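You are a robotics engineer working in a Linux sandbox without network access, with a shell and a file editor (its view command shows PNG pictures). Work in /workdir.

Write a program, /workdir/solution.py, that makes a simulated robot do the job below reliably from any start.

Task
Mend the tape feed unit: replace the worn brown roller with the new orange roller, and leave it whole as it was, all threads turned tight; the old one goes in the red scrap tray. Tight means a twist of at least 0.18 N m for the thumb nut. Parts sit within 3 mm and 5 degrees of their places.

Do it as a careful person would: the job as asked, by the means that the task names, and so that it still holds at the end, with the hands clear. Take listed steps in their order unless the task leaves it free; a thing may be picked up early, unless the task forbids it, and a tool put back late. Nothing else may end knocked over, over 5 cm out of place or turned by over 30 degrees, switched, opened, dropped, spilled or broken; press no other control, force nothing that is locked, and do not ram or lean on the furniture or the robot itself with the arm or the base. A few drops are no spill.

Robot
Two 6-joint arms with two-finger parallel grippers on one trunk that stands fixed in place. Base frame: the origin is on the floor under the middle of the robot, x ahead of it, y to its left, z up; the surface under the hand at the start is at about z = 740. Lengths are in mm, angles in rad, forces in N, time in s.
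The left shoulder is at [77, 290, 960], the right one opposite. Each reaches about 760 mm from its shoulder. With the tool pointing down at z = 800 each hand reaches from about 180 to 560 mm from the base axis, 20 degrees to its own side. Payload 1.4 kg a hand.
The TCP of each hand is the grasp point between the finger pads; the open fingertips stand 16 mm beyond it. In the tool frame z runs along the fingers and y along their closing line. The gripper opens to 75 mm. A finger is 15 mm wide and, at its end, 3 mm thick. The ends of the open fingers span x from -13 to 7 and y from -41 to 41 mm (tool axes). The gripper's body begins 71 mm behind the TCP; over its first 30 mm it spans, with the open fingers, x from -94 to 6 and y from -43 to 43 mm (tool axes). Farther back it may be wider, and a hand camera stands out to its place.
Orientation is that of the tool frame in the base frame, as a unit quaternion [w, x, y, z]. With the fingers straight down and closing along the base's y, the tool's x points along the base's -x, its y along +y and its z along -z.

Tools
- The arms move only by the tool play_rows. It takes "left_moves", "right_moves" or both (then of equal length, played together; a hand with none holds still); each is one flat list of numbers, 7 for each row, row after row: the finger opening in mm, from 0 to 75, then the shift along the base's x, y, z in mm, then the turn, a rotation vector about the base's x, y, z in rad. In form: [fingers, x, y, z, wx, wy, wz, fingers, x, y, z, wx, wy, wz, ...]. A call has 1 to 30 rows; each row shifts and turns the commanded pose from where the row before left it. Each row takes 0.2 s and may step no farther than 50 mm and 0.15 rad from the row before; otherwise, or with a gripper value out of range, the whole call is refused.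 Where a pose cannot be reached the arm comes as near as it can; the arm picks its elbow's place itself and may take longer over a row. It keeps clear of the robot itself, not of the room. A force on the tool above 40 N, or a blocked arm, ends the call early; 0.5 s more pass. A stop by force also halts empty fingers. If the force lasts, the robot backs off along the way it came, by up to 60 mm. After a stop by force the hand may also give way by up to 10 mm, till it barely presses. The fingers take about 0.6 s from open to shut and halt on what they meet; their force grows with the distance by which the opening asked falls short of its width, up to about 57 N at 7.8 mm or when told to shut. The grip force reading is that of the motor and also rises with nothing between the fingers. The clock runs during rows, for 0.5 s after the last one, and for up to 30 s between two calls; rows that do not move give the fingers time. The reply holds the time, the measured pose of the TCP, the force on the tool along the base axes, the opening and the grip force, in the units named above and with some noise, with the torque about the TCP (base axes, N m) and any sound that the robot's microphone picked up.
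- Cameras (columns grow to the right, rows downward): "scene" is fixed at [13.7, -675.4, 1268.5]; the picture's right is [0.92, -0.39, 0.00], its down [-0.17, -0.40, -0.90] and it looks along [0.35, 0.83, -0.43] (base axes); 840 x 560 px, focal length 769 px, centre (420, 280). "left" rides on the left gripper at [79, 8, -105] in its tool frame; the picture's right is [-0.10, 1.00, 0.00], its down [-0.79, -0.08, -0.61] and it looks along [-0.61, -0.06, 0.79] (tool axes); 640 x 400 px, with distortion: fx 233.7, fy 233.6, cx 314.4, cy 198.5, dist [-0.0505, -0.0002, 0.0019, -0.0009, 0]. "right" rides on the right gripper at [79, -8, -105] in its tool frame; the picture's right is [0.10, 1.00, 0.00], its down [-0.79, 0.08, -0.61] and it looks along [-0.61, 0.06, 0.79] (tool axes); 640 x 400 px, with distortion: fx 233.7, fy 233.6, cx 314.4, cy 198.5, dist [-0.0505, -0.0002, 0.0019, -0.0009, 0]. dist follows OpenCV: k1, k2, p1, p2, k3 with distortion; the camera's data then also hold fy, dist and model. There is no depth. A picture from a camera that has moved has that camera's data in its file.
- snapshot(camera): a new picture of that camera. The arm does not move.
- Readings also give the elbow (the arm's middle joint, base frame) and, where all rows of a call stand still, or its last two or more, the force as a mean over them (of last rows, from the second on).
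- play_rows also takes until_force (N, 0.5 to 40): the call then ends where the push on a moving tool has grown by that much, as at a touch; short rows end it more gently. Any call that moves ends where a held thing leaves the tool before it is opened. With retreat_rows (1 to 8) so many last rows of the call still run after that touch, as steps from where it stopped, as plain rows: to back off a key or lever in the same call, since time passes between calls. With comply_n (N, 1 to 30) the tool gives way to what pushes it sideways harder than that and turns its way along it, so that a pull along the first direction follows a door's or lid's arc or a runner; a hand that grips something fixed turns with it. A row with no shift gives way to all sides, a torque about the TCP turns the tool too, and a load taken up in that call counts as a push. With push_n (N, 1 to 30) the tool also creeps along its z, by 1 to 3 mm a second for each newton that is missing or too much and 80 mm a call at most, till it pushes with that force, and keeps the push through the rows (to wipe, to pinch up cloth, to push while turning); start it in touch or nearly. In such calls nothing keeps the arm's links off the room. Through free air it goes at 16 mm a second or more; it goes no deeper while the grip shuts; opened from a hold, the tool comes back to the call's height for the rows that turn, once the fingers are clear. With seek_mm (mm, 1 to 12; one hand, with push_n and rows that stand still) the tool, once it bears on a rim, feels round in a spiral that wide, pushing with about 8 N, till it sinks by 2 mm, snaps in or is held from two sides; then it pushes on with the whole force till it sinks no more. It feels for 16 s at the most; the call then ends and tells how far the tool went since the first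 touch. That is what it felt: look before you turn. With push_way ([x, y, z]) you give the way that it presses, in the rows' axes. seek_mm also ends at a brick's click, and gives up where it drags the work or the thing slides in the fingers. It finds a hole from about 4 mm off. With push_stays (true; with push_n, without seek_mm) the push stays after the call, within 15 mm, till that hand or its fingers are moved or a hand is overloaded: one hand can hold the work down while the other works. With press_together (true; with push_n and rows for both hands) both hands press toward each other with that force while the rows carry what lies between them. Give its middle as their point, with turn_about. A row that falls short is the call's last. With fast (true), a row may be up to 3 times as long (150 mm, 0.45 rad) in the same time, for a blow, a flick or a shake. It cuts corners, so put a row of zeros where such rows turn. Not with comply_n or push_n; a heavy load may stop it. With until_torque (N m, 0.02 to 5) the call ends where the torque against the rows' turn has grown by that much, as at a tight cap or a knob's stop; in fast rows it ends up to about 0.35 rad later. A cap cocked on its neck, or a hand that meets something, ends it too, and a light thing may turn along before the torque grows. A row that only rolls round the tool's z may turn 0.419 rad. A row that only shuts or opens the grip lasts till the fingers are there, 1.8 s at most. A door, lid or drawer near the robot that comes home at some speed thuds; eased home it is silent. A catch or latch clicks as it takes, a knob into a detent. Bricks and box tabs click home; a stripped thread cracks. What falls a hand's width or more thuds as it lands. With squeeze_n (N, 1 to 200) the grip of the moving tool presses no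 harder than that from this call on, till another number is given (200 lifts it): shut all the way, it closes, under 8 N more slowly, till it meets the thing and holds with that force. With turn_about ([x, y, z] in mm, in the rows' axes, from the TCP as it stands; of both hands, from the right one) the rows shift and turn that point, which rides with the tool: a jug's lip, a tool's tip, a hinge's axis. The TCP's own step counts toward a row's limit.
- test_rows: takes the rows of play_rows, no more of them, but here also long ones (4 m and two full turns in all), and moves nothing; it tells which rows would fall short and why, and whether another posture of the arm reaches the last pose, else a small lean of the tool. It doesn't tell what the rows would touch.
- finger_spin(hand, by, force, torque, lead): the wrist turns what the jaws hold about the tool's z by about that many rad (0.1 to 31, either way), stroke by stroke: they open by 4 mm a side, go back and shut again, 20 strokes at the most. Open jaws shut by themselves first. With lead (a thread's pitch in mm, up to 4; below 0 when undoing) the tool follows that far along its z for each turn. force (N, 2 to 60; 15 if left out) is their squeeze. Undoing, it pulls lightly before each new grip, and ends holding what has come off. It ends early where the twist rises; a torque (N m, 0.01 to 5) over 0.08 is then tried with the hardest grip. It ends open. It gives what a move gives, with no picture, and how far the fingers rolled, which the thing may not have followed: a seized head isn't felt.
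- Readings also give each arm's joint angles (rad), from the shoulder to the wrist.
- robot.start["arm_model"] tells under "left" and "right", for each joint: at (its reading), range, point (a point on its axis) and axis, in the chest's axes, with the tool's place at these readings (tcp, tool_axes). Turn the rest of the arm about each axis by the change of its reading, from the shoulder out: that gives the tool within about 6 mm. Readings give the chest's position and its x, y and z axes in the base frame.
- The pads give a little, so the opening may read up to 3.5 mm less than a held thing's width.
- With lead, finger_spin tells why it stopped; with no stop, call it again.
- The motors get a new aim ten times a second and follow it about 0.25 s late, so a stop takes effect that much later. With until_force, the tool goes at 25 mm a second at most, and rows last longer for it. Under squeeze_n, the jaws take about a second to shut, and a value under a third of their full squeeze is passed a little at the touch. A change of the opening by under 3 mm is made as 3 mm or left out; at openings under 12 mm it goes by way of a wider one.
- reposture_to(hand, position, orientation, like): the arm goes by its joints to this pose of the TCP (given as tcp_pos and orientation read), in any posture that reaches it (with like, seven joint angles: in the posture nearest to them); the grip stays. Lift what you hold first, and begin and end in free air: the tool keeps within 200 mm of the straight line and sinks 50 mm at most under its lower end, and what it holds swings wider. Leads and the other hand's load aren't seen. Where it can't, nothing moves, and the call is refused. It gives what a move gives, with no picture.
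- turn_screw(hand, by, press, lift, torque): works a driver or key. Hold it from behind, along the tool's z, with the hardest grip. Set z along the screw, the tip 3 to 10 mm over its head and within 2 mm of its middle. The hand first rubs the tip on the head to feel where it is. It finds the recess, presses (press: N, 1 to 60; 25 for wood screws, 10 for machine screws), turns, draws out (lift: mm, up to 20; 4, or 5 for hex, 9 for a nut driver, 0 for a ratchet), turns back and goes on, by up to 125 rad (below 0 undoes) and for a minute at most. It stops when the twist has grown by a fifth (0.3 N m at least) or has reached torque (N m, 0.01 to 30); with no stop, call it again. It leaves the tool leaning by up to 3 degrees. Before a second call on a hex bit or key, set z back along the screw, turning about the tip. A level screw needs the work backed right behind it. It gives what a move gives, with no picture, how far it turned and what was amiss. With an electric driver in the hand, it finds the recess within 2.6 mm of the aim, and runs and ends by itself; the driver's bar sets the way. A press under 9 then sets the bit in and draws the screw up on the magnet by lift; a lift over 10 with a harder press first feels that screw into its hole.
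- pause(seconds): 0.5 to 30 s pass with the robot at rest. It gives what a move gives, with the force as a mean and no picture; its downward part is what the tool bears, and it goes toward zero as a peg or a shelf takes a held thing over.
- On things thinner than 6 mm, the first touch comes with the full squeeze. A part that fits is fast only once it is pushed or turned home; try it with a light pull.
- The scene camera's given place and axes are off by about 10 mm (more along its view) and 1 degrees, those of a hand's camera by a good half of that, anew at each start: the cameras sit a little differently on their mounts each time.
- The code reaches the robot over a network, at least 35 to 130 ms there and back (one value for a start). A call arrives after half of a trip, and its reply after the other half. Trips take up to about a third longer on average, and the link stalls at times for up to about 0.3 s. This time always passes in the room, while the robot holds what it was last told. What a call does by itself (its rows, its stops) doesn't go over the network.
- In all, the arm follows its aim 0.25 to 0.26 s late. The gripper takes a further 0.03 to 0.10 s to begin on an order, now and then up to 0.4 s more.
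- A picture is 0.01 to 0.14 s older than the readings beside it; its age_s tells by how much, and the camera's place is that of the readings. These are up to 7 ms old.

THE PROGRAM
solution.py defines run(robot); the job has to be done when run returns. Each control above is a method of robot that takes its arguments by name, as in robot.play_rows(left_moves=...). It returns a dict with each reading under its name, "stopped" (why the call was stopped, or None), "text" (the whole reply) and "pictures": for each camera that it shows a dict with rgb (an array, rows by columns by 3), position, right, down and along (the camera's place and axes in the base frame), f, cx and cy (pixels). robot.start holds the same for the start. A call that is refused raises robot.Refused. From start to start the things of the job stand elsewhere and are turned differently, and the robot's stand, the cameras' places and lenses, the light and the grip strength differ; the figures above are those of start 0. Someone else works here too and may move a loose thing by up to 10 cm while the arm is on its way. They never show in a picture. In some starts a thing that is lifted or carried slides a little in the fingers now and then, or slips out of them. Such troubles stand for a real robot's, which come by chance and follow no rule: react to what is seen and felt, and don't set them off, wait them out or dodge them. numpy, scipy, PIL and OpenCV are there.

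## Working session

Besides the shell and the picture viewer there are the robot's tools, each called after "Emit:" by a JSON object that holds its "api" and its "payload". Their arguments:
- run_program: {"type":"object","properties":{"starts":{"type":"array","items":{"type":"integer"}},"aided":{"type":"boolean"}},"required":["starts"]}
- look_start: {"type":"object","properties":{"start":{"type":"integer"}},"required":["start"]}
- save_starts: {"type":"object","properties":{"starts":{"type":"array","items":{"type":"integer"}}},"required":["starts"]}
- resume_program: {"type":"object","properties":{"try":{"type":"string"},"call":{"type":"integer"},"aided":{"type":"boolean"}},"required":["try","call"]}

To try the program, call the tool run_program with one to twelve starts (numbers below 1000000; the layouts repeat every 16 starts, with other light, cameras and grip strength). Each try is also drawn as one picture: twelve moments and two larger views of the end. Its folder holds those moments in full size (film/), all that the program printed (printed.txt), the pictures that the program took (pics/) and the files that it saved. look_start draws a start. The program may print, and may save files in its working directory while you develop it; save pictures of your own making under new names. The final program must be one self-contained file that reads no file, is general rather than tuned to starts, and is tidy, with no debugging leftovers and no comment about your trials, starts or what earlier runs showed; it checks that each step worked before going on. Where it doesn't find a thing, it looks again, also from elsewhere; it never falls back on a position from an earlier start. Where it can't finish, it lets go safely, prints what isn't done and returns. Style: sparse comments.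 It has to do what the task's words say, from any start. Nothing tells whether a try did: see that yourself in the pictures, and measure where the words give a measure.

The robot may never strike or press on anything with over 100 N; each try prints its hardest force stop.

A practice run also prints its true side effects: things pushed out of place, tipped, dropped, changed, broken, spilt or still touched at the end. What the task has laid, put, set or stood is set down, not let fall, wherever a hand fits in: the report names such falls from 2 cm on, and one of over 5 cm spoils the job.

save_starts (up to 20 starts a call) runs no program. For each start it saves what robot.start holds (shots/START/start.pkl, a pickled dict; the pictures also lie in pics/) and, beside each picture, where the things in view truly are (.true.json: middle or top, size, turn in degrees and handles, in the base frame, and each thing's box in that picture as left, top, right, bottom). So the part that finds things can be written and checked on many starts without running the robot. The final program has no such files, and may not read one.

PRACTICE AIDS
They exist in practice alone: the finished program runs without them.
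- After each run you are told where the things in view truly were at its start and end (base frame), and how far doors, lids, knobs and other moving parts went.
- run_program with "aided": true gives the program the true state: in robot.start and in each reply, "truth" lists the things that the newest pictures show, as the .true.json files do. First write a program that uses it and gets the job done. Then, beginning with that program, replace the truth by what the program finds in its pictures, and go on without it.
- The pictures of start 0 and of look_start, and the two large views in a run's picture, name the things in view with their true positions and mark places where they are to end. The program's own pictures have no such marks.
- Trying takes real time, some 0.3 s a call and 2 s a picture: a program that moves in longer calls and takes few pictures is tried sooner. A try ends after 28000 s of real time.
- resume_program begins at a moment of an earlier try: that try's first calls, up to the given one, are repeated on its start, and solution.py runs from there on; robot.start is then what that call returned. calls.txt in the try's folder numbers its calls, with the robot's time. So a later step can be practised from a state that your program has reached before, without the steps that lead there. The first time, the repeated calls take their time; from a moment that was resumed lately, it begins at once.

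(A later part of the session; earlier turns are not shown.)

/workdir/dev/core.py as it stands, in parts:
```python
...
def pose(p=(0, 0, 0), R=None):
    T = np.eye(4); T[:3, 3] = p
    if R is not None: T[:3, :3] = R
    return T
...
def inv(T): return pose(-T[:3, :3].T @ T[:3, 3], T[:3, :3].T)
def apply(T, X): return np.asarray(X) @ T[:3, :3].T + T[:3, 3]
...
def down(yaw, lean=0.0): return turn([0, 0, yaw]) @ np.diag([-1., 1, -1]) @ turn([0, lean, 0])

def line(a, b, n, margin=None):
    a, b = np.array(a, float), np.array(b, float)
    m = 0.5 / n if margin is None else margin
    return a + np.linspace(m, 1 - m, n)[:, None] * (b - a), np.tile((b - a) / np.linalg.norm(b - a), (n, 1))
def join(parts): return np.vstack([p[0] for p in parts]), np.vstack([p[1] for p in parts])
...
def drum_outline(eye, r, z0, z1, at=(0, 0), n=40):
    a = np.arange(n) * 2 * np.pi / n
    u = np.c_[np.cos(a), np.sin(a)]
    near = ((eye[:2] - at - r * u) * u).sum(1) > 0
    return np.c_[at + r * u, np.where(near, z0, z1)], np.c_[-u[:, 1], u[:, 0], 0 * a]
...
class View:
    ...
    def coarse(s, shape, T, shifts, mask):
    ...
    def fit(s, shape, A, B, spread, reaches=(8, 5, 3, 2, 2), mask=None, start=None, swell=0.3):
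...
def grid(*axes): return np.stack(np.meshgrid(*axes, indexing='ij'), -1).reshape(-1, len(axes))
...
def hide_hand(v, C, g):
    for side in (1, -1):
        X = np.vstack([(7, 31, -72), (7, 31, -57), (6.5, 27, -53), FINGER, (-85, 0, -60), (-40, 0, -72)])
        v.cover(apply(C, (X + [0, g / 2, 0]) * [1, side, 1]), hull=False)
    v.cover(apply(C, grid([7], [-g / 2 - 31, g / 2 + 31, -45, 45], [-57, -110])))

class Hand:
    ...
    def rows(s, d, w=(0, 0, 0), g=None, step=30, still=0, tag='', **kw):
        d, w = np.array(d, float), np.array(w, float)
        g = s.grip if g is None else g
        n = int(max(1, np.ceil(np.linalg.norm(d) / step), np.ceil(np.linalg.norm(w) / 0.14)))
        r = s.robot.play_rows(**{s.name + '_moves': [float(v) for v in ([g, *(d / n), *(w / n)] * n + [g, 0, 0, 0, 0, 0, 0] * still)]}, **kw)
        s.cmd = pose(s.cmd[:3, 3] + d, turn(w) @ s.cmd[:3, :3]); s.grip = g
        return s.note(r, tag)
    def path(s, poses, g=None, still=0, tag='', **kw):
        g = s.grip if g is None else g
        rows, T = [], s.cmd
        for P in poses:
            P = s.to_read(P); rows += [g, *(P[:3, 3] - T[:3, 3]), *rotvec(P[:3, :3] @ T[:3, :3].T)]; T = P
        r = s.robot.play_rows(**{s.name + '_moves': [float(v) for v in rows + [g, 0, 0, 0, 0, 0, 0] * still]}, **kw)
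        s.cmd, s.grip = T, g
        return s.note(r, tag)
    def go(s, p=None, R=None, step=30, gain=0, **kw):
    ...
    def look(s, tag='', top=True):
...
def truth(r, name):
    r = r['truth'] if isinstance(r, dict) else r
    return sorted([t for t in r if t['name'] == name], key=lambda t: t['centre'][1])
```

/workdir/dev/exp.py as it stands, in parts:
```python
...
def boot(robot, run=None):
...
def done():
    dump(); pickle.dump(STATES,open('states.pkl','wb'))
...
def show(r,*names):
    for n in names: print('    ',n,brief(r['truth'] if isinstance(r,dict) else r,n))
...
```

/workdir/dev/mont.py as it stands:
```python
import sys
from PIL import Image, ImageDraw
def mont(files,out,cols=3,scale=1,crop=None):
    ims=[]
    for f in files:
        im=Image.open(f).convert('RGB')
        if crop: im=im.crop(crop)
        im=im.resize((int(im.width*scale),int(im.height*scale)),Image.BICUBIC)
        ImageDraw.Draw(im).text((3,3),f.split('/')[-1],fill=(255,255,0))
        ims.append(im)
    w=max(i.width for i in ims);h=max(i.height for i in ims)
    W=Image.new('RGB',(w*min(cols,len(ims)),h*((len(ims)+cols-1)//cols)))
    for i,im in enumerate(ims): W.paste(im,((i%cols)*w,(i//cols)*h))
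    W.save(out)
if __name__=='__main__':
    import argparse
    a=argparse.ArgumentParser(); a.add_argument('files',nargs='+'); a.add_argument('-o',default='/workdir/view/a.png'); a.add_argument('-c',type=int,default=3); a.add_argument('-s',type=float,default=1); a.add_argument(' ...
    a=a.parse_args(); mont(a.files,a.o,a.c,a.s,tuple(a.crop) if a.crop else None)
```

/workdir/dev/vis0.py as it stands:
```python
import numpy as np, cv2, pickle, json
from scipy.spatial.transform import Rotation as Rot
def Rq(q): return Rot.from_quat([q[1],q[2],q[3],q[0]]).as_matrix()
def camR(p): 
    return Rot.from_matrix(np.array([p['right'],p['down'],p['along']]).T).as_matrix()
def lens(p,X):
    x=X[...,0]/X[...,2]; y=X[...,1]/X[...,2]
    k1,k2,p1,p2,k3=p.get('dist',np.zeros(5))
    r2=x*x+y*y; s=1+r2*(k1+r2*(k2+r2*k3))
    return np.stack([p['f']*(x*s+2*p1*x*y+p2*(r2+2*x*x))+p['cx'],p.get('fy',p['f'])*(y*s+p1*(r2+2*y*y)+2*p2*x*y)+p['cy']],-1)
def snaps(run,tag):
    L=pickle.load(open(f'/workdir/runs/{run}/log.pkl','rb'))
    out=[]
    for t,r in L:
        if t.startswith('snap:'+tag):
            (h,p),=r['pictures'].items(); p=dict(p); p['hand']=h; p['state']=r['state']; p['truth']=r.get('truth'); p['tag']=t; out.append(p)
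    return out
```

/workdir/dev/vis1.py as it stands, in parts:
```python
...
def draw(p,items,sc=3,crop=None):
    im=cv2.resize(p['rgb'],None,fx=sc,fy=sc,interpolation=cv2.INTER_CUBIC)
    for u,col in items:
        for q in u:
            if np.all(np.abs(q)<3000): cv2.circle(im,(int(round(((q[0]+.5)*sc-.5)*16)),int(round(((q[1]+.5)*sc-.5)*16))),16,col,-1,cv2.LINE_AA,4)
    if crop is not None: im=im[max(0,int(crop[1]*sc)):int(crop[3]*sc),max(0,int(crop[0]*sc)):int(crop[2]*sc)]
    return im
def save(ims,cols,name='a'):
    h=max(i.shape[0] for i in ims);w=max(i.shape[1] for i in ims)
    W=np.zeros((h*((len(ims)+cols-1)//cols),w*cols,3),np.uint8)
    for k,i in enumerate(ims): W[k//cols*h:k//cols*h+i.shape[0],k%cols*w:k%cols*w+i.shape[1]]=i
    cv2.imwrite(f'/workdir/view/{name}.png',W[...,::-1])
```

Emit:
{"api": "resume_program", "payload": {"try": "010_start0", "call": 151, "aided": true}}

```text
start 0: the program ran to its end; ended at 281 s after 42 calls; force stops 0; side effects: feed new is still touched; picture: runs/011_start0/film.png
truly, at the start (base frame, mm): blue pinch roller middle [367.0, -53.0, 794.0], turned -90.0 degrees; orange roller middle [273.0, 4.0, 751.0], turned 21.0 degrees; bearing bridge middle [367.0, -37.0, 814.0], turned -90.0 degrees; thumb nut middle [367.0, 25.0, 826.0], turned -90.0 degrees; thumb nut middle [367.0, -99.0, 826.0], turned -90.0 degrees; worn brown roller middle [367.0, -20.0, 791.0], turned -90.0 degrees; red scrap tray inside top [417.0, 263.0, 744.0], turned -87.0 degrees; red scrap tray middle [417.0, 263.0, 757.0], turned -87.0 degrees; leaflet middle [566.0, -110.0, 873.0], turned -94.0 degrees
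truly, at the end (base frame, mm): blue pinch roller middle [367.0, -53.0, 794.0], turned -90.0 degrees; orange roller middle [367.0, -21.0, 836.0], turned 21.0 degrees; bearing bridge middle [364.0, -241.0, 744.0], turned -90.0 degrees; thumb nut middle [267.0, -80.0, 748.0], turned 176.0 degrees; thumb nut middle [271.0, -141.0, 748.0], turned -170.0 degrees; worn brown roller middle [414.0, 261.0, 755.0], turned -30.0 degrees; red scrap tray inside top [417.0, 263.0, 744.0], turned -87.0 degrees; leaflet middle [566.0, -110.0, 873.0], turned -94.0 degrees; red scrap tray middle [417.0, 263.0, 757.0], turned -87.0 degrees
17 [-0.96 -0.2  -1.93 -0.21 -0.87  0.46 -0.17] [0.18 0.31 0.24 0.19 0.1  0.06 0.1 ] dp [ 0.5   3.04 -3.37] [0.04 0.34 1.32] tcp [366.38 -20.29 856.36]
 t 272.7 p [273.63   3.26 840.65] err [ 0.63 -0.75  0.65] [-0.13 -0.15 -0.31] F [3.3, -5.2, -1.2] [0.04, 0.02, -0.05] g 55.1 0.1  
  look opre 0.85 0.75 0.18 [-0.46  1.38 -0.71  0.23 -0.21 -0.1   0.13] [0.32 0.25 0.38 0.16 0.14 0.08 0.13] dp [ 0.5   3.04 -3.37] [0.04 0.34 1.32] tcp [273.63   3.26 840.65]
 t 273.8 p [272.24   3.17 797.64] err [-0.77 -0.85  2.65] [-0.37 -0.39 -0.31] F [-0.2, 0.0, 2.7] [0.07, 0.02, -0.03] g 55.1 0.2  
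  look opre 0.76 0.62 0.12 [-1.05 -0.57  1.03 -0.54 -0.41 -0.2   0.43] [0.23 0.15 0.52 0.2  0.16 0.09 0.13] dp [ 0.5   3.04 -3.37] [0.04 0.34 1.32] tcp [272.24   3.17 797.64]
 t 275.3 p [273.03   5.14 761.05] err [0.03 1.15 0.05] [0.04 0.01 0.18] F [-3.1, 3.6, 1.4] [0.04, -0.07, 0.0] g 55.1 0.1  
  look opre 0.69 0.59 0.14 [-1.35  0.14  1.11 -0.48 -0.64 -0.43  0.42] [0.2  0.2  0.5  0.17 0.16 0.09 0.14] dp [ 0.5   3.04 -3.37] [0.04 0.34 1.32] tcp [273.03   5.14 761.05]
shut t 277.3 p [272.63   4.16 760.45] err [-0.37  0.15 -0.55] [ 0.04 -0.15 -0.14] F [-1.36, 1.74, 1.28] [0.02, 0.01, 0.0] g 31.0 26.4  
  look oshut 0.7 0.61 0.14 [-1.95 -0.72  1.03 -0.54 -0.65 -0.1   0.49] [0.2  0.21 0.53 0.18 0.16 0.09 0.14] dp [ 0.5   3.04 -3.37] [0.04 0.34 1.32] tcp [272.63   4.16 760.45]
     orange roller [([273.0, 4.0, 751.0], 21.0, 0)]
 t 278.9 p [275.02   4.65 857.65] err [ 2.03  0.65 -2.35] [ 0.12 -0.07  0.02] F [-1.3, 1.1, -2.7] [-0.03, -0.05, 0.0] g 31.0 26.6  
  look oheld 0.93 0.82 0.15 [ 0.85  1.29 -0.88  0.15 -0.12 -0.07  0.01] [0.33 0.29 0.35 0.16 0.14 0.08 0.11] dp [-1.17  1.93 -4.36] [0.16 0.19 1.25] tcp [273.73   3.81 856.76]
     orange roller [([274.0, 2.0, 847.0], 21.0, 0)]
 t 280.4 p [368.04 -20.7  860.26] err [ 1.04 -0.2   0.26] [ 0.07 -0.22  0.28] F [-5.9, 7.7, -0.6] [0.01, -0.06, 0.05] g 31.0 25.9  
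  look oheld 1.0 0.72 0.13 [ 0.94 -0.81  1.49 -0.13  0.09 -0.07 -0.33] [0.29 0.42 0.34 0.26 0.18 0.06 0.12] dp [-0.12  1.18 -2.81] [0.07 0.32 1.18] tcp [368.85 -21.64 861.74]
     orange roller [([369.0, -23.0, 852.0], 21.0, 0)]
 t 281.3 p [367.24 -20.04 846.55] err [0.25 0.46 1.55] [ 0.15 -0.08  0.21] F [-1.0, -1.4, 1.9] [0.05, 0.04, 0.1] g 31.0 26.1  
  look oheld 0.99 0.7 0.12 [-0.89  0.33  0.35 -0.2  -0.17 -0.03 -0.23] [0.2  0.35 0.29 0.25 0.13 0.06 0.11] dp [-0.    1.68 -2.59] [0.25 0.52 1.15] tcp [366.92 -19.15 846.9 ]
     orange roller [([367.0, -21.0, 836.0], 21.0, 0)]
```

```bash
cd /workdir; cat runs/011_start0/printed.txt | cut -c1-220 | head -40; tail -3 runs/011_start0/calls.txt; P=runs/011_start0/pics; python3 dev/mont.py $(ls $P/*_left.png | tail -16 | sed -n '1p;2p;4p;5p;7p;8p;9p;11p;13p;14p;15p;16p') -c 4 -s 1.6 --crop 170 0 470 260
```

```text
resumed at 239.4 239.4
 t 240.6 p [ 366.45 -250.46  878.13] err [-0.56  1.54 -1.85] [0.28 0.11 0.16] F [0.2, 0.4, -3.2] [0.01, -0.05, -0.02] g 44.9 0.1  
 t 243.6 p [ 300.26 -400.46  948.82] err [ 0.29 -0.46 -1.22] [-0.32 -0.04  0.38] F [-0.9, -0.4, -2.3] [-0.09, -0.02, 0.05] g 44.9 0.1  
 t 246.6 p [367.   64.  903.9] err [0.  1.  3.9] [-0.16 -0.32  0.65] F [-0.4, 0.9, -0.5] [-0.03, -0.04, 0.08] g 74.9 0.0  
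 t 247.8 p [366.6 -20.  871.6] err [-0.4  0.5  1.6] [-0.16 -0.32 -0.16] F [-5.3, 6.6, 0.9] [-0.01, 0.03, -0.03] g 47.9 0.1  
  look pre 0.99 0.8 0.14 [-1.83  2.3  -2.88 -0.58  0.06  0.96 -0.12] [0.22 0.43 0.26 0.24 0.11 0.07 0.1 ] dp [-0.28  1.93 -2.83] [-0.06  0.58  0.96] tcp [364.26 -18.21 868.73]
 t 249.0 p [365.25 -21.31 835.62] err [-1.75 -0.79  0.61] [0.02 0.34 0.31] F [-1.0, 1.2, 1.1] [0.03, 0.07, -0.01] g 47.9 0.1  
  look pre 0.99 0.72 0.15 [-1.64 -1.39  0.55 -0.06 -0.06  0.23 -0.24] [0.13 0.25 0.28 0.21 0.1  0.06 0.13] dp [ 1.4   3.45 -2.34] [-0.    0.64  1.19] tcp [366.63 -19.66 836.16]
 t 250.5 p [366.92 -20.74 802.05] err [-0.07 -0.23  1.05] [0.24 0.07 0.22] F [-2.1, 3.0, 0.9] [0.02, 0.05, 0.04] g 47.9 0.0  
  look pre 0.94 0.54 0.13 [-0.94 -0.17  0.47  0.19 -0.06  0.15 -0.22] [0.1  0.19 0.24 0.27 0.16 0.06 0.15] dp [ 1.25  4.24 -1.91] [0.06 0.45 1.34] tcp [367.09 -19.8  802.53]
shut t 252.3 p [367.1  -19.19 801.02] err [-0.07  0.37 -0.45] [-0.01 -0.17  0.22] F [-1.81, 1.98, 0.25] [-0.02, 0.01, -0.04] g 31.0 27.2  
  look wshut 0.97 0.58 0.14 [ 0.36  0.38 -0.3   0.32 -0.24 -0.2  -0.27] [0.13 0.16 0.27 0.24 0.19 0.05 0.16] dp [ 0.01  3.33 -2.41] [0.3  0.13 1.15] tcp [366.73 -19.55 800.72]
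     worn brown roller [([367.0, -20.0, 792.0], -90.0, 0)]
lift t 255.4 p [368.23 -20.87 847.62] err [ 1.24 -0.38 -2.38] [ 0.3  -0.36  0.18] F [-0.74, 0.96, -2.5] [0.02, -0.06, 0.01] g 31.0 27.3  
  look wheld 0.98 0.7 0.13 [ 1.42  0.18 -1.58 -0.34  0.12 -0.02 -0.37] [0.24 0.37 0.31 0.26 0.17 0.05 0.13] dp [ 0.58  2.18 -3.9 ] [0.18 0.47 1.13] tcp [368.05 -22.29 846.04]
     worn brown roller [([368.0, -23.0, 838.0], -90.0, 0)]
 t 256.5 p [367.65 -22.49 877.84] err [ 0.66 -1.98 -2.17] [ 0.26  0.06 -0.01] F [0.9, -0.1, -2.7] [0.0, -0.05, -0.05] g 31.0 26.8  
 t 259.1 p [412.56 261.97 861.48] err [ 0.59 -1.04  1.48] [ 0.4  -0.07 -0.34] F [-3.8, 0.2, 0.0] [0.05, 0.02, -0.01] g 31.0 27.5  
  look tray 0.85 1.0 0.22 [-2.74 -3.33 12.42 -0.65  0.96  0.07  1.02] [0.54 0.49 0.6  0.1  0.14 0.07 0.08] dp [ 0.58  2.18 -3.9 ] [0.18 0.47 1.13] tcp [412.56 261.97 861.48]
 t 260.4 p [412.27 262.87 791.88] err [ 0.28 -0.14  1.88] [ 0.28 -0.05 -0.1 ] F [-2.0, -0.3, 1.6] [0.02, 0.03, -0.02] g 31.0 26.8  
  look tray 0.8 0.98 0.2 [-3.18 -3.38 10.28 -0.78  1.19 -0.04  1.02] [0.39 0.39 0.39 0.07 0.11 0.07 0.07] dp [ 0.58  2.18 -3.9 ] [0.18 0.47 1.13] tcp [412.27 262.87 791.88]
     worn brown roller [([413.0, 260.0, 788.0], -31.0, 1)]
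touch t 262.6 p [412.57 263.57 759.08] err [0.58 0.56 1.08] [ 0.19 -0.03  0.04] F [-1.3, -1.5, 0.8] [0.03, 0.02, 0.01] g 31.0 27.3  
open t 263.6 p [412.57 263.17 758.58] err [0.58 0.16 0.58] [ 0.16 -0.14 -0.07] F [-1.44, 0.2, 1.66] [0.0, 0.01, 0.01] g 45.2 0.0  
  look tray 0.82 0.7 0.1 [-5.13 -3.26 11.16 -0.4   1.06  0.53  1.16] [0.46 0.45 0.56 0.11 0.1  0.11 0.1 ] dp [ 0.58  2.18 -3.9 ] [0.18 0.47 1.13] tcp [412.57 263.17 758.58]
     worn brown roller [([414.0, 261.0, 755.0], -30.0, 0)]
 t 265.2 p [411.67 263.66 857.78] err [-0.32  0.66 -2.22] [ 0.22  0.08 -0.07] F [0.0, 0.3, -3.4] [-0.02, -0.06, 0.01] g 45.2 0.0  
  look tray 0.86 1.0 0.21 [-2.61 -2.28 11.6  -0.65  1.05  0.05  1.04] [0.54 0.49 0.6  0.09 0.14 0.07 0.08] dp [-1.93  8.12  8.45] [-0.92 -0.1   1.17] tcp [410.45 267.08 869.33]
 t 267.9 p [367.18 -21.16 863.46] err [ 0.17 -0.17  3.45] [-0.35 -0.1  -0.09] F [-6.8, 6.7, -0.7] [-0.02, -0.05, -0.02] g 60.1 0.1  
  look axle 1.0 0.94 0.09 [ 0.94  3.64 -9.05  0.08 -0.23 -0.32 -0.01] [0.29 0.21 0.21 0.11 0.16 0.05 0.11] dp [-0.51  4.   -0.76] [-0.83  0.13  0.86] tcp [368.07 -24.85 854.42]
 t 271.1 p [366.21 -21.29 858.28] err [-0.79 -0.28 -1.72] [0.06 0.21 0.7 ] F [-1.1, 1.6, -1.8] [-0.09, 0.04, 0.03] g 60.1 0.1  
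  look axle 0.99 0.84 0.17 [-0.96 -0.2  -1.93 -0.21 -0.87  0.46 -0.17] [0.18 0.31 0.24 0.19 0.1  0.06 0.1 ] dp [ 0.5   3.04 -3.37] [0.04 0.34 1.32] tcp [366.38 -20.29 856.36]
 t 272.7 p [273.63   3.26 840.65] err [ 0.63 -0.75  0.65] [-0.13 -0.15 -0.31] F [3.3, -5.2, -1.2] [0.04, 0.02, -0.05] g 55.1 0.1  
  look opre 0.85 0.75 0.18 [-0.46  1.38 -0.71  0.23 -0.21 -0.1   0.13] [0.32 0.25 0.38 0.16 0.14 0.08 0.13] dp [ 0.5   3.04 -3.37] [0.04 0.34 1.32] tcp [273.63   3.26 840.65]
 t 273.8 p [272.24   3.17 797.64] err [-0.77 -0.85  2.65] [-0.37 -0.39 -0.31] F [-0.2, 0.0, 2.7] [0.07, 0.02, -0.03] g 55.1 0.2  
  look opre 0.76 0.62 0.12 [-1.05 -0.57  1.03 -0.54 -0.41 -0.2   0.43] [0.23 0.15 0.52 0.2  0.16 0.09 0.13] dp [ 0.5   3.04 -3.37] [0.04 0.34 1.32] tcp [272.24   3.17 797.64]
 t 275.3 p [273.03   5.14 761.05] err [0.03 1.15 0.05] [0.04 0.01 0.18] F [-3.1, 3.6, 1.4] [0.04, -0.07, 0.0] g 55.1 0.1  
  look opre 0.69 0.59 0.14 [-1.35  0.14  1.11 -0.48 -0.64 -0.43  0.42] [0.2  0.2  0.5  0.17 0.16 0.09 0.14] dp [ 0.5   3.04 -3.37] [0.04 0.34 1.32] tcp [273.03   5.14 761.05]
shut t 277.3 p [272.63   4.16 760.45] err [-0.37  0.15 -0.55] [ 0.04 -0.15 -0.14] F [-1.36, 1.74, 1.28] [0.02, 0.01, 0.0] g 31.0 26.4  
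  look oshut 0.7 0.61 0.14 [-1.95 -0.72  1.03 -0.54 -0.65 -0.1   0.49] [0.2  0.21 0.53 0.18 0.16 0.09 0.14] dp [ 0.5   3.04 -3.37] [0.04 0.34 1.32] tcp [272.63   4.16 760.45]
191 280.4 s snapshot
192 281.3 s play_rows
193 281.4 s snapshot
```

View /workdir/view/a.png

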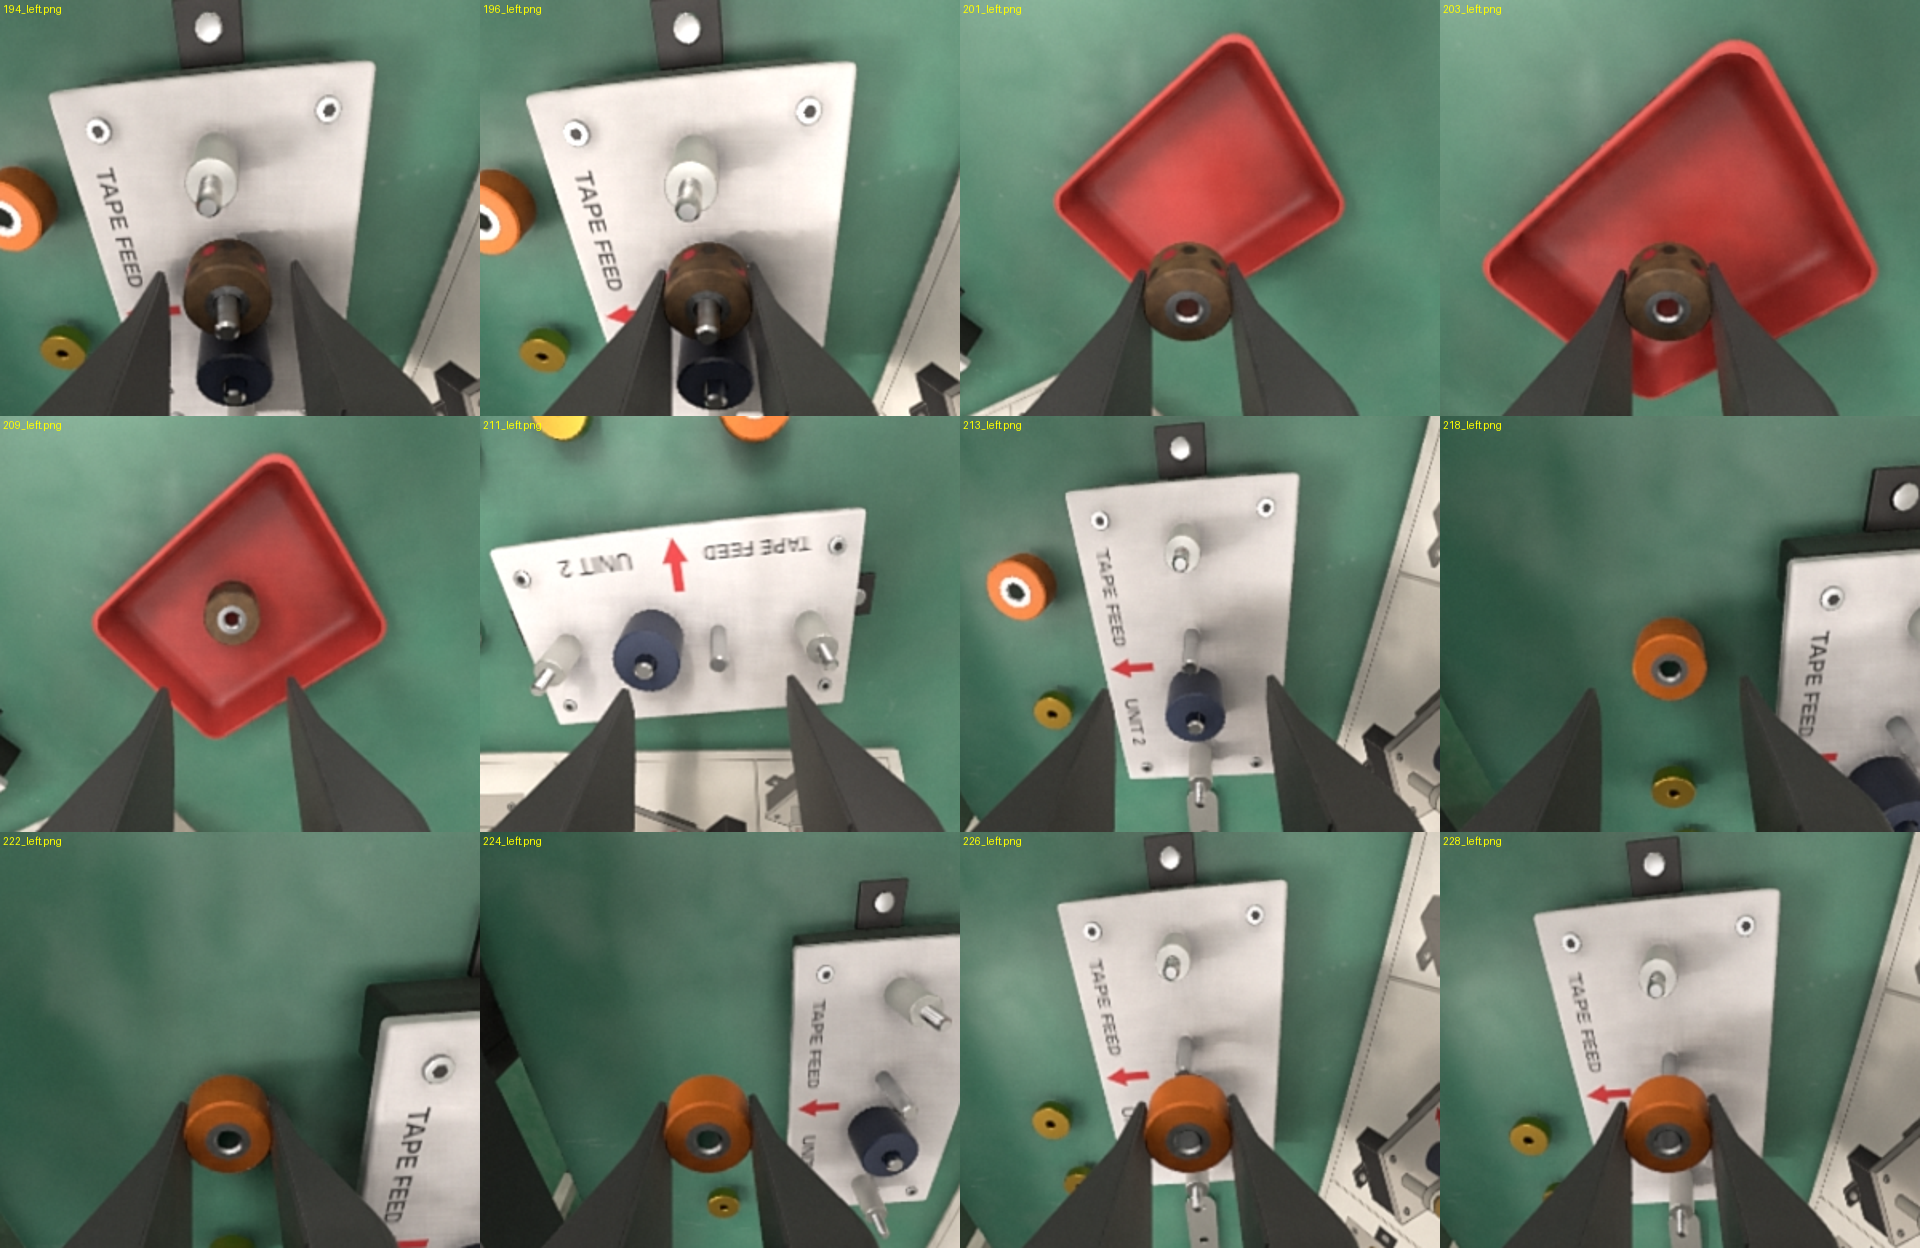

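```bash
cd /workdir && cat > solution.py <<'EOF'
import sys; sys.path.insert(0,'/workdir/dev')
from exp import *
def run(robot):
  try:
    L,R,U,M=boot(robot,'011_start0'); Y=down(rad(-90)); P=lambda *p: apply(U,p)
    o=np.array([0,18.2])
    for d in [(0,0),(1.5,0),(2.5,0),(3.5,0),(0,2.),(0,3.)]:
        print('== offset',d)
        L.go(P(*(o+d),68),Y,gain=.3); L.go(P(*(o+d),62),Y,step=3); L.look('a')
        L.go(P(*(o+d),52),Y,step=2,still=2,tag='down'); L.look('b'); show(L.truth,'orange roller')
        L.go(P(*(o+d),68),Y,step=5)
    d=(-3.5,2)
    L.go(P(*(o+d),68),Y,gain=.3); L.go(P(*(o+d),60),Y,step=3); L.look('a')
    r=L.rows([0,0,0],still=3,push_n=8,seek_mm=6,tag='seek'); L.look('b'); show(L.truth,'orange roller')
  finally: done()
EOF
```

```text
(no output)
```

Emit:
{"api": "resume_program", "payload": {"try": "011_start0", "call": 192, "aided": true}}

```text
start 0: the program ran to its end; ended at 334 s after 41 calls; force stops 0; side effects: feed new is still touched; picture: runs/012_start0/film.png
truly, at the start (base frame, mm): blue pinch roller middle [367.0, -53.0, 794.0], turned -90.0 degrees; orange roller middle [273.0, 4.0, 751.0], turned 21.0 degrees; bearing bridge middle [367.0, -37.0, 814.0], turned -90.0 degrees; thumb nut middle [367.0, 25.0, 826.0], turned -90.0 degrees; thumb nut middle [367.0, -99.0, 826.0], turned -90.0 degrees; worn brown roller middle [367.0, -20.0, 791.0], turned -90.0 degrees; red scrap tray inside top [417.0, 263.0, 744.0], turned -87.0 degrees; red scrap tray middle [417.0, 263.0, 757.0], turned -87.0 degrees; leaflet middle [566.0, -110.0, 873.0], turned -94.0 degrees
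truly, at the end (base frame, mm): blue pinch roller middle [367.0, -53.0, 794.0], turned -90.0 degrees; orange roller middle [365.0, -16.0, 828.0], turned 17.0 degrees; bearing bridge middle [364.0, -241.0, 744.0], turned -90.0 degrees; thumb nut middle [267.0, -80.0, 748.0], turned 176.0 degrees; thumb nut middle [271.0, -141.0, 748.0], turned -170.0 degrees; worn brown roller middle [414.0, 261.0, 755.0], turned -30.0 degrees; red scrap tray inside top [417.0, 263.0, 744.0], turned -87.0 degrees; leaflet middle [566.0, -110.0, 873.0], turned -94.0 degrees; red scrap tray middle [417.0, 263.0, 757.0], turned -87.0 degrees
 0.02] g 31.0 26.0  
  look a 1.0 0.69 0.13 [-1.18 -1.02 -0.97 -0.13 -0.05  0.1  -0.18] [0.19 0.32 0.26 0.24 0.12 0.06 0.11] dp [ 0.65  2.53 -2.52] [0.07 0.62 1.11] tcp [366.79 -14.6  841.24]
down t 307.1 p [366.29 -15.38 837.63] err [-0.71  1.42  5.63] [-0.09  0.14 -0.03] F [2.53, -3.4, 9.2] [-0.09, 0.09, -0.02] g 31.0 25.7  
  look b 1.0 0.69 0.11 [-0.48 -0.51  0.94  0.16  0.1   0.19 -0.22] [0.19 0.31 0.26 0.24 0.12 0.06 0.11] dp [ 0.95  3.25 -1.5 ] [-0.03  0.46  1.3 ] tcp [366.81 -14.9  838.57]
     orange roller [([367.0, -16.0, 828.0], 17.0, 1)]
 t 308.7 p [367.9  -16.69 847.87] err [ 0.9   0.1  -0.13] [-0.11 -0.1   0.  ] F [-6.8, 6.9, -0.9] [-0.04, -0.01, 0.06] g 31.0 24.9  
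== offset (0, 3.0)
 t 309.5 p [367.5  -16.4  847.87] err [ 0.5  -0.6  -0.13] [-0.03 -0.02  0.  ] F [3.0, -2.8, -0.4] [-0.06, -0.02, 0.01] g 31.0 25.4  
 t 310.5 p [366.29 -14.91 842.87] err [-0.7   0.9   0.87] [0.13 0.14 0.  ] F [2.5, -3.4, 0.0] [-0.03, 0.04, 0.02] g 31.0 25.7  
  look a 1.0 0.68 0.12 [-0.23  0.1  -1.26 -0.18 -0.17 -0.06 -0.21] [0.19 0.33 0.26 0.24 0.12 0.06 0.11] dp [ 1.21  3.1  -2.89] [0.14 0.64 1.24] tcp [366.19 -14.67 841.62]
down t 312.6 p [366.8  -14.14 837.5 ] err [-0.2   1.65  5.51] [-0.02 -0.16  0.02] F [2.71, -3.54, 7.45] [-0.06, 0.13, -0.03] g 31.0 25.9  
  look b 1.0 0.69 0.12 [ 0.85  0.45  1.04  0.05  0.16 -0.08 -0.24] [0.19 0.31 0.26 0.25 0.13 0.06 0.11] dp [ 0.57  2.62 -1.72] [-0.02  0.59  1.16] tcp [366.35 -14.99 838.54]
     orange roller [([367.0, -16.0, 828.0], 17.0, 1)]
 t 313.9 p [366.84 -14.6  846.75] err [-0.16  1.19 -1.25] [-0.1  -0.14  0.02] F [0.3, -1.0, -2.3] [-0.08, -0.04, 0.04] g 31.0 25.9  
 t 314.7 p [364.15 -15.8  847.85] err [ 0.64  0.99 -0.15] [-0.18 -0.05 -0.3 ] F [5.0, -5.9, -1.4] [-0.01, 0.03, -0.03] g 31.0 25.5  
 t 315.9 p [363.25 -16.39 842.74] err [-0.26  0.39  2.75] [-0.35 -0.21 -0.3 ] F [2.7, -3.5, 0.4] [-0.01, 0.05, -0.05] g 31.0 25.9  
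  look a 1.0 0.68 0.1 [-1.33 -0.63 -0.99 -0.04 -0.22  0.01 -0.17] [0.19 0.33 0.26 0.24 0.12 0.06 0.11] dp [ 1.32  3.45 -2.88] [0.2  0.63 1.17] tcp [363.89 -15.06 841.75]
seek t 333.4 p [366.   -14.78 837.23] err [ 1.94  0.79 -1.85] [2.11 2.03 0.12] F [-1.31, -0.16, 9.53] [-0.11, 0.07, -0.03] g 31.0 25.4  ['the left tool went since the first touch: [1.3, -0.2, 0.4]']
  look b 1.0 0.67 0.09 [ 0.72  0.59  1.68 -0.03 -0.06  0.03 -0.19] [0.19 0.33 0.27 0.26 0.12 0.06 0.12] dp [ 0.88  2.53 -1.27] [0.26 0.66 1.2 ] tcp [365.48 -15.57 838.89]
     orange roller [([365.0, -16.0, 828.0], 17.0, 3)]
```

```bash
cd /workdir; cat runs/012_start0/printed.txt | cut -c1-420 | sed -e 's/look \(.\) .* tcp/look \1 tcp/'
```

```text
resumed at 281.3 281.3
== offset (0, 0)
 t 282.1 p [366.63 -18.15 846.25] err [-0.35  0.66 -1.75] [0.48 0.07 0.29] F [3.9, -5.8, -0.5] [0.01, -0.03, 0.05] g 31.0 25.8  
 t 283.1 p [366.33 -18.05 843.05] err [-0.65  0.76  1.05] [0.4  0.16 0.29] F [3.1, -4.8, 0.8] [0.05, 0.01, -0.01] g 31.0 26.2  
  look a tcp [365.79 -17.18 842.84]
down t 285.2 p [366.92 -18.37 833.03] err [-0.09  0.43  1.03] [-0.09  0.06  0.16] F [-1.33, 0.95, -0.28] [0.0, -0.05, 0.01] g 31.0 26.2  
  look b tcp [366.83 -17.95 833.38]
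     orange roller [([367.0, -20.0, 823.0], 21.0, 1)]
 t 286.7 p [366.93 -18.45 846.48] err [-0.07  0.36 -1.52] [-0.12  0.21  0.19] F [-2.2, 3.8, -2.3] [0.0, -0.08, -0.01] g 31.0 26.2  
== offset (1.5, 0)
 t 287.5 p [368.64 -19.84 849.28] err [ 0.13 -1.04  1.28] [-0.28  0.05  0.19] F [-4.9, 4.7, -0.1] [-0.04, -0.01, 0.03] g 31.0 26.1  
 t 288.7 p [368.23 -19.15 844.88] err [-0.27 -0.34  2.88] [-0.2   0.13  0.19] F [-1.5, 1.4, 1.0] [0.05, 0.0, -0.01] g 31.0 26.7  
  look a tcp [368.43 -19.65 844.82]
down t 290.9 p [367.23 -18.26 831.32] err [-1.28  0.56 -0.69] [-0.18  0.31  0.11] F [3.51, -4.31, -0.06] [0.01, 0.03, 0.02] g 31.0 26.1  
  look b tcp [367.11 -18.12 830.87]
     orange roller [([367.0, -20.0, 820.0], 21.0, 1)]
 t 292.4 p [367.71 -19.22 845.37] err [-0.79 -0.41 -2.64] [-0.1   0.27  0.03] F [-0.2, -0.7, -2.5] [-0.05, 0.01, 0.0] g 31.0 25.4  
== offset (2.5, 0)
 t 293.2 p [369.32 -20.31 847.76] err [-0.19 -1.51 -0.24] [-0.26  0.11  0.03] F [-3.4, 3.7, -1.8] [-0.06, -0.03, 0.01] g 31.0 26.0  
 t 294.2 p [367.51 -18.72 842.07] err [-1.99  0.09  0.06] [-0.1   0.27  0.03] F [2.0, -2.5, 0.1] [0.0, 0.01, 0.02] g 31.0 25.1  
  look a tcp [367.66 -18.59 842.33]
down t 296.5 p [367.36 -18.59 835.33] err [-2.15  0.22  3.32] [-0.28  0.36  0.03] F [3.71, -5.76, 7.26] [0.05, 0.01, 0.02] g 31.0 25.4  
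  look b tcp [367.18 -18.9  835.66]
     orange roller [([367.0, -20.0, 825.0], 17.0, 1)]
 t 298.0 p [368.17 -19.1  846.16] err [-1.34 -0.29 -1.85] [-0.23  0.21 -0.03] F [1.3, -1.5, -1.7] [-0.05, 0.04, 0.02] g 31.0 25.1  
== offset (3.5, 0)
 t 298.8 p [368.87 -19.1  847.06] err [-1.64 -0.29 -0.95] [-0.23  0.21 -0.03] F [-2.3, 1.5, -2.4] [-0.03, 0.02, 0.01] g 31.0 25.1  
 t 299.8 p [369.77 -19.6  844.06] err [-0.74 -0.79  2.05] [-0.31  0.29 -0.03] F [-0.6, 0.4, 1.6] [-0.01, 0.06, 0.0] g 31.0 25.4  
  look a tcp [369.29 -19.93 844.03]
down t 301.9 p [369.28 -18.12 837.23] err [-1.22  0.68  5.23] [-0.13  0.03  0.24] F [3.96, -6.3, 10.4] [-0.07, 0.16, 0.04] g 31.0 25.2  
  look b tcp [369.49 -18.37 838.31]
     orange roller [([370.0, -19.0, 828.0], 18.0, 1)]
 t 303.2 p [370.4  -19.17 847.31] err [-0.11 -0.37 -0.69] [-0.38  0.09  0.19] F [5.0, -5.6, -0.4] [-0.04, 0.02, 0.05] g 31.0 25.3  
== offset (0, 2.0)
 t 304.0 p [365.69 -15.99 846.02] err [-1.31  0.83 -1.99] [-0.06  0.42  0.11] F [6.7, -8.9, -0.5] [0.03, 0.04, -0.01] g 31.0 25.5  
 t 305.0 p [365.79 -15.79 842.22] err [-1.21  1.03  0.21] [-0.06  0.42  0.11] F [1.6, -1.1, 0.6] [0.0, 0.09, 0.02] g 31.0 26.0  
  look a tcp [366.79 -14.6  841.24]
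down t 307.1 p [366.29 -15.38 837.63] err [-0.71  1.42  5.63] [-0.09  0.14 -0.03] F [2.53, -3.4, 9.2] [-0.09, 0.09, -0.02] g 31.0 25.7  
  look b tcp [366.81 -14.9  838.57]
     orange roller [([367.0, -16.0, 828.0], 17.0, 1)]
 t 308.7 p [367.9  -16.69 847.87] err [ 0.9   0.1  -0.13] [-0.11 -0.1   0.  ] F [-6.8, 6.9, -0.9] [-0.04, -0.01, 0.06] g 31.0 24.9  
== offset (0, 3.0)
 t 309.5 p [367.5  -16.4  847.87] err [ 0.5  -0.6  -0.13] [-0.03 -0.02  0.  ] F [3.0, -2.8, -0.4] [-0.06, -0.02, 0.01] g 31.0 25.4  
 t 310.5 p [366.29 -14.91 842.87] err [-0.7   0.9   0.87] [0.13 0.14 0.  ] F [2.5, -3.4, 0.0] [-0.03, 0.04, 0.02] g 31.0 25.7  
  look a tcp [366.19 -14.67 841.62]
down t 312.6 p [366.8  -14.14 837.5 ] err [-0.2   1.65  5.51] [-0.02 -0.16  0.02] F [2.71, -3.54, 7.45] [-0.06, 0.13, -0.03] g 31.0 25.9  
  look b tcp [366.35 -14.99 838.54]
     orange roller [([367.0, -16.0, 828.0], 17.0, 1)]
 t 313.9 p [366.84 -14.6  846.75] err [-0.16  1.19 -1.25] [-0.1  -0.14  0.02] F [0.3, -1.0, -2.3] [-0.08, -0.04, 0.04] g 31.0 25.9  
 t 314.7 p [364.15 -15.8  847.85] err [ 0.64  0.99 -0.15] [-0.18 -0.05 -0.3 ] F [5.0, -5.9, -1.4] [-0.01, 0.03, -0.03] g 31.0 25.5  
 t 315.9 p [363.25 -16.39 842.74] err [-0.26  0.39  2.75] [-0.35 -0.21 -0.3 ] F [2.7, -3.5, 0.4] [-0.01, 0.05, -0.05] g 31.0 25.9  
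  look a tcp [363.89 -15.06 841.75]
seek t 333.4 p [366.   -14.78 837.23] err [ 1.94  0.79 -1.85] [2.11 2.03 0.12] F [-1.31, -0.16, 9.53] [-0.11, 0.07, -0.03] g 31.0 25.4  ['the left tool went since the first touch: [1.3, -0.2, 0.4]']
  look b tcp [365.48 -15.57 838.89]
     orange roller [([365.0, -16.0, 828.0], 17.0, 3)]
```

```bash
cd /workdir && cat > dev/shapes.py <<'EOF'
from core import *
def ring(r, z, at=(0, 0), n=24, sign=1):
    a = np.arange(n) * 2 * np.pi / n
    u = np.c_[np.cos(a), np.sin(a)]
    return np.c_[at + r * u, np.full(n, z)], sign * np.c_[-u[:, 1], u[:, 0], 0 * a]
def bridge_shape(eye, rh=(4.25,4.6)):
    X, D = ring(13, 8, n=36)
    X[:, 1] += 62 * np.sign(X[:, 1].round(6))
    parts = [(X, D), line((13, -62, 8), (13, 62, 8), 25), line((-13, 62, 8), (-13, -62, 8), 25)]
    parts += [ring(rh[abs(y)<20], 8, (0, y), 12, -1) for y in (-62, -16.5, 16.5, 62)]
    return [('white', *join(parts))]
def roller_shape(eye, r=16): return [('brass', *drum_outline(eye, r, 0, 22, n=60))]
EOF
cat > dev/t1.py <<'EOF'
import sys; sys.path.insert(0,'/workdir/dev')
from shapes import *
import vis1
def snaps(run,tag):
    L=pickle.load(open(f'/workdir/runs/{run}/log.pkl','rb'))
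    return [r for t,r in L if t.startswith('snap:'+tag) and 'C' in r]
def view(r):
    (h,p),=r['pictures'].items(); v=View(p); g=r['state'][h+'_grip_width']; hide_hand(v,r['C'],g); v.h=h; return v
if __name__=='__main__':
  ims=[]
  for run,tag,name,shape,h in [('010_start0','bheld','bearing bridge',bridge_shape,4),('010_start0','bparked','bearing bridge',bridge_shape,4),('011_start0','oheld','orange roller',roller_shape,11),('011_start0','opre','orange roller',roller_shape,11),('009_start0','held','thumb nut',nut_shape,8),('009_start0','park','thumb nut',nut_shape,8)]:
    for r in snaps(run,tag):
        v=view(r); W=r['W']
        t=min(truth(r,name),key=lambda t:np.linalg.norm(np.array(t['centre'])-W[:3,3]))
        B=inv(W)@pose(np.array(t['centre'])-[0,0,h])
        a=np.arange(-20,20.1,1.5)
        st=np.r_[r['C'][:3,:3].T@v.coarse(shape,r['C']@B,grid(a,a,[0]),v.hidden),0,0,0]
        T,q=v.fit(shape,r['C']@pose(B[:3,3]),pose(R=B[:3,:3]),[8,8,8,.03,.03,.05],start=st,swell=0.1)
        I=inv(r['C'])@T
        print(tag,name,q['match'],q['seen'],q['rms'],'x',q['x'],'sd',q['sd'],'inhand',I[:3,3])
        u,good=v.dbg
        ims.append(vis1.draw(v.pic,[(u[good],(0,255,0)),(u[~good],(255,0,0))],2,(200,0,440,260)))
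  vis1.save(ims,5)
EOF
python3 dev/t1.py
```

```text
bheld bearing bridge 0.67 0.83 0.26 x [-1.    0.14  1.43 -0.28 -0.28  0.07  0.39] sd [0.07 0.1  0.19 0.92 0.15 0.05 0.06] inhand [-3.18  0.12 17.62]
bheld bearing bridge 0.65 0.83 0.31 x [-1.15  1.49  1.49  0.29 -0.74  0.11  0.33] sd [0.07 0.1  0.19 0.94 0.15 0.05 0.06] inhand [-3.21  0.09 17.84]
bheld bearing bridge 0.68 0.82 0.24 x [ 6.63 -3.37  4.06  0.51  0.26  0.05  0.42] sd [0.08 0.1  0.21 0.88 0.14 0.05 0.07] inhand [-2.98  0.05 16.68]
bparked bearing bridge 0.73 0.96 0.19 x [ 8.   -4.28  4.26 -0.    2.68  0.18  0.47] sd [0.08 0.1  0.22 0.83 0.14 0.06 0.06] inhand [-2.81 -7.37 18.86]
bparked bearing bridge 0.85 1.0 0.19 x [-9.43 -0.4  12.69 -0.07 -0.7   0.35  0.58] sd [0.11 0.15 0.38 1.22 0.25 0.1  0.05] inhand [ 1.02 -3.76 82.49]
oheld orange roller 1.0 0.68 0.11 x [-3.16 -0.69  4.96  0.23  1.23  0.02  0.01] sd [0.35 0.18 0.5  1.23 1.45 2.86 0.1 ] inhand [-5.06 -0.49 25.71]
oheld orange roller 1.0 0.68 0.14 x [-4.49 -0.56  6.36  0.38  0.71  0.    0.  ] sd [0.35 0.17 0.52 1.21 1.46 2.86 0.1 ] inhand [-5.85 -0.45 27.11]
oheld orange roller 1.0 0.68 0.13 x [-3.92 -0.57  5.22  0.53  1.16  0.    0.  ] sd [0.35 0.16 0.51 1.18 1.44 2.86 0.1 ] inhand [-5.9  -0.44 27.11]
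opre orange roller 0.98 1.0 0.11 x [-1.83  1.28 -0.2  -0.31 -2.78 -0.02  0.01] sd [0.45 0.14 1.35 0.49 1.1  2.86 0.1 ] inhand [ -0.88   0.38 100.45]
opre orange roller 1.0 1.0 0.23 x [-2.73 -0.07  2.15 -0.19 -3.46 -0.07  0.02] sd [0.38 0.13 0.94 0.48 1.23 2.86 0.1 ] inhand [-1.54  0.28 59.79]
opre orange roller 0.93 1.0 0.15 x [-3.97  0.26  4.59 -0.75  0.21  0.01  0.02] sd [0.33 0.13 0.5  0.54 1.35 2.86 0.1 ] inhand [-5.13  0.24 25.64]
held thumb nut 1.0 0.57 0.08 x [-0.69 -0.33  1.39  0.37 -0.41  0.01 -0.  ] sd [0.75 0.27 0.78 1.54 1.51 2.86 0.1 ] inhand [-4.48  0.23 20.63]
held thumb nut 1.0 0.57 0.15 x [ 0.08 -0.69  1.39  1.23 -0.26 -0.02 -0.  ] sd [0.77 0.28 0.81 1.55 1.51 2.86 0.1 ] inhand [-4.28 -0.03 20.27]
held thumb nut 1.0 0.55 0.07 x [-0.55  0.01  2.1   0.44 -0.14  0.02 -0.  ] sd [0.74 0.27 0.74 1.5  1.51 2.86 0.1 ] inhand [-2.28  0.   14.78]
park thumb nut 1.0 0.57 0.03 x [-1.61 -1.51  0.64  0.12  0.14  0.   -0.  ] sd [0.73 0.27 0.77 1.52 1.48 2.86 0.1 ] inhand [-3.89  0.1  19.7 ]
park thumb nut 0.95 0.95 0.08 x [-1.54 -0.85  0.45 -1.25  0.58 -0.08 -0.  ] sd [0.58 0.23 0.7  1.21 1.29 2.86 0.1 ] inhand [-4.4   6.86 30.2 ]
park thumb nut 0.68 1.0 0.44 x [-14.39  -0.67  19.3    0.12   2.57  -0.42  -0.04] sd [0.96 0.32 1.47 1.63 1.62 2.86 0.1 ] inhand [-20.7    1.99  81.9 ]
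park thumb nut 1.0 0.55 0.09 x [-1.06 -1.59 -0.74  0.3   0.66  0.04 -0.  ] sd [0.74 0.26 0.73 1.48 1.49 2.86 0.1 ] inhand [-1.2  -0.13 13.23]
park thumb nut 0.9 1.0 0.06 x [ 1.58 -2.91 -1.95 -0.65  0.88 -0.07  0.  ] sd [0.56 0.24 0.67 1.18 1.33 2.86 0.1 ] inhand [-2.49  6.21 29.14]
park thumb nut 0.68 1.0 0.56 x [-11.21  -0.21  16.18   0.16   1.62   0.04  -0.03] sd [0.78 0.32 1.36 1.61 1.67 2.86 0.1 ] inhand [-11.32   1.79  79.72]
```

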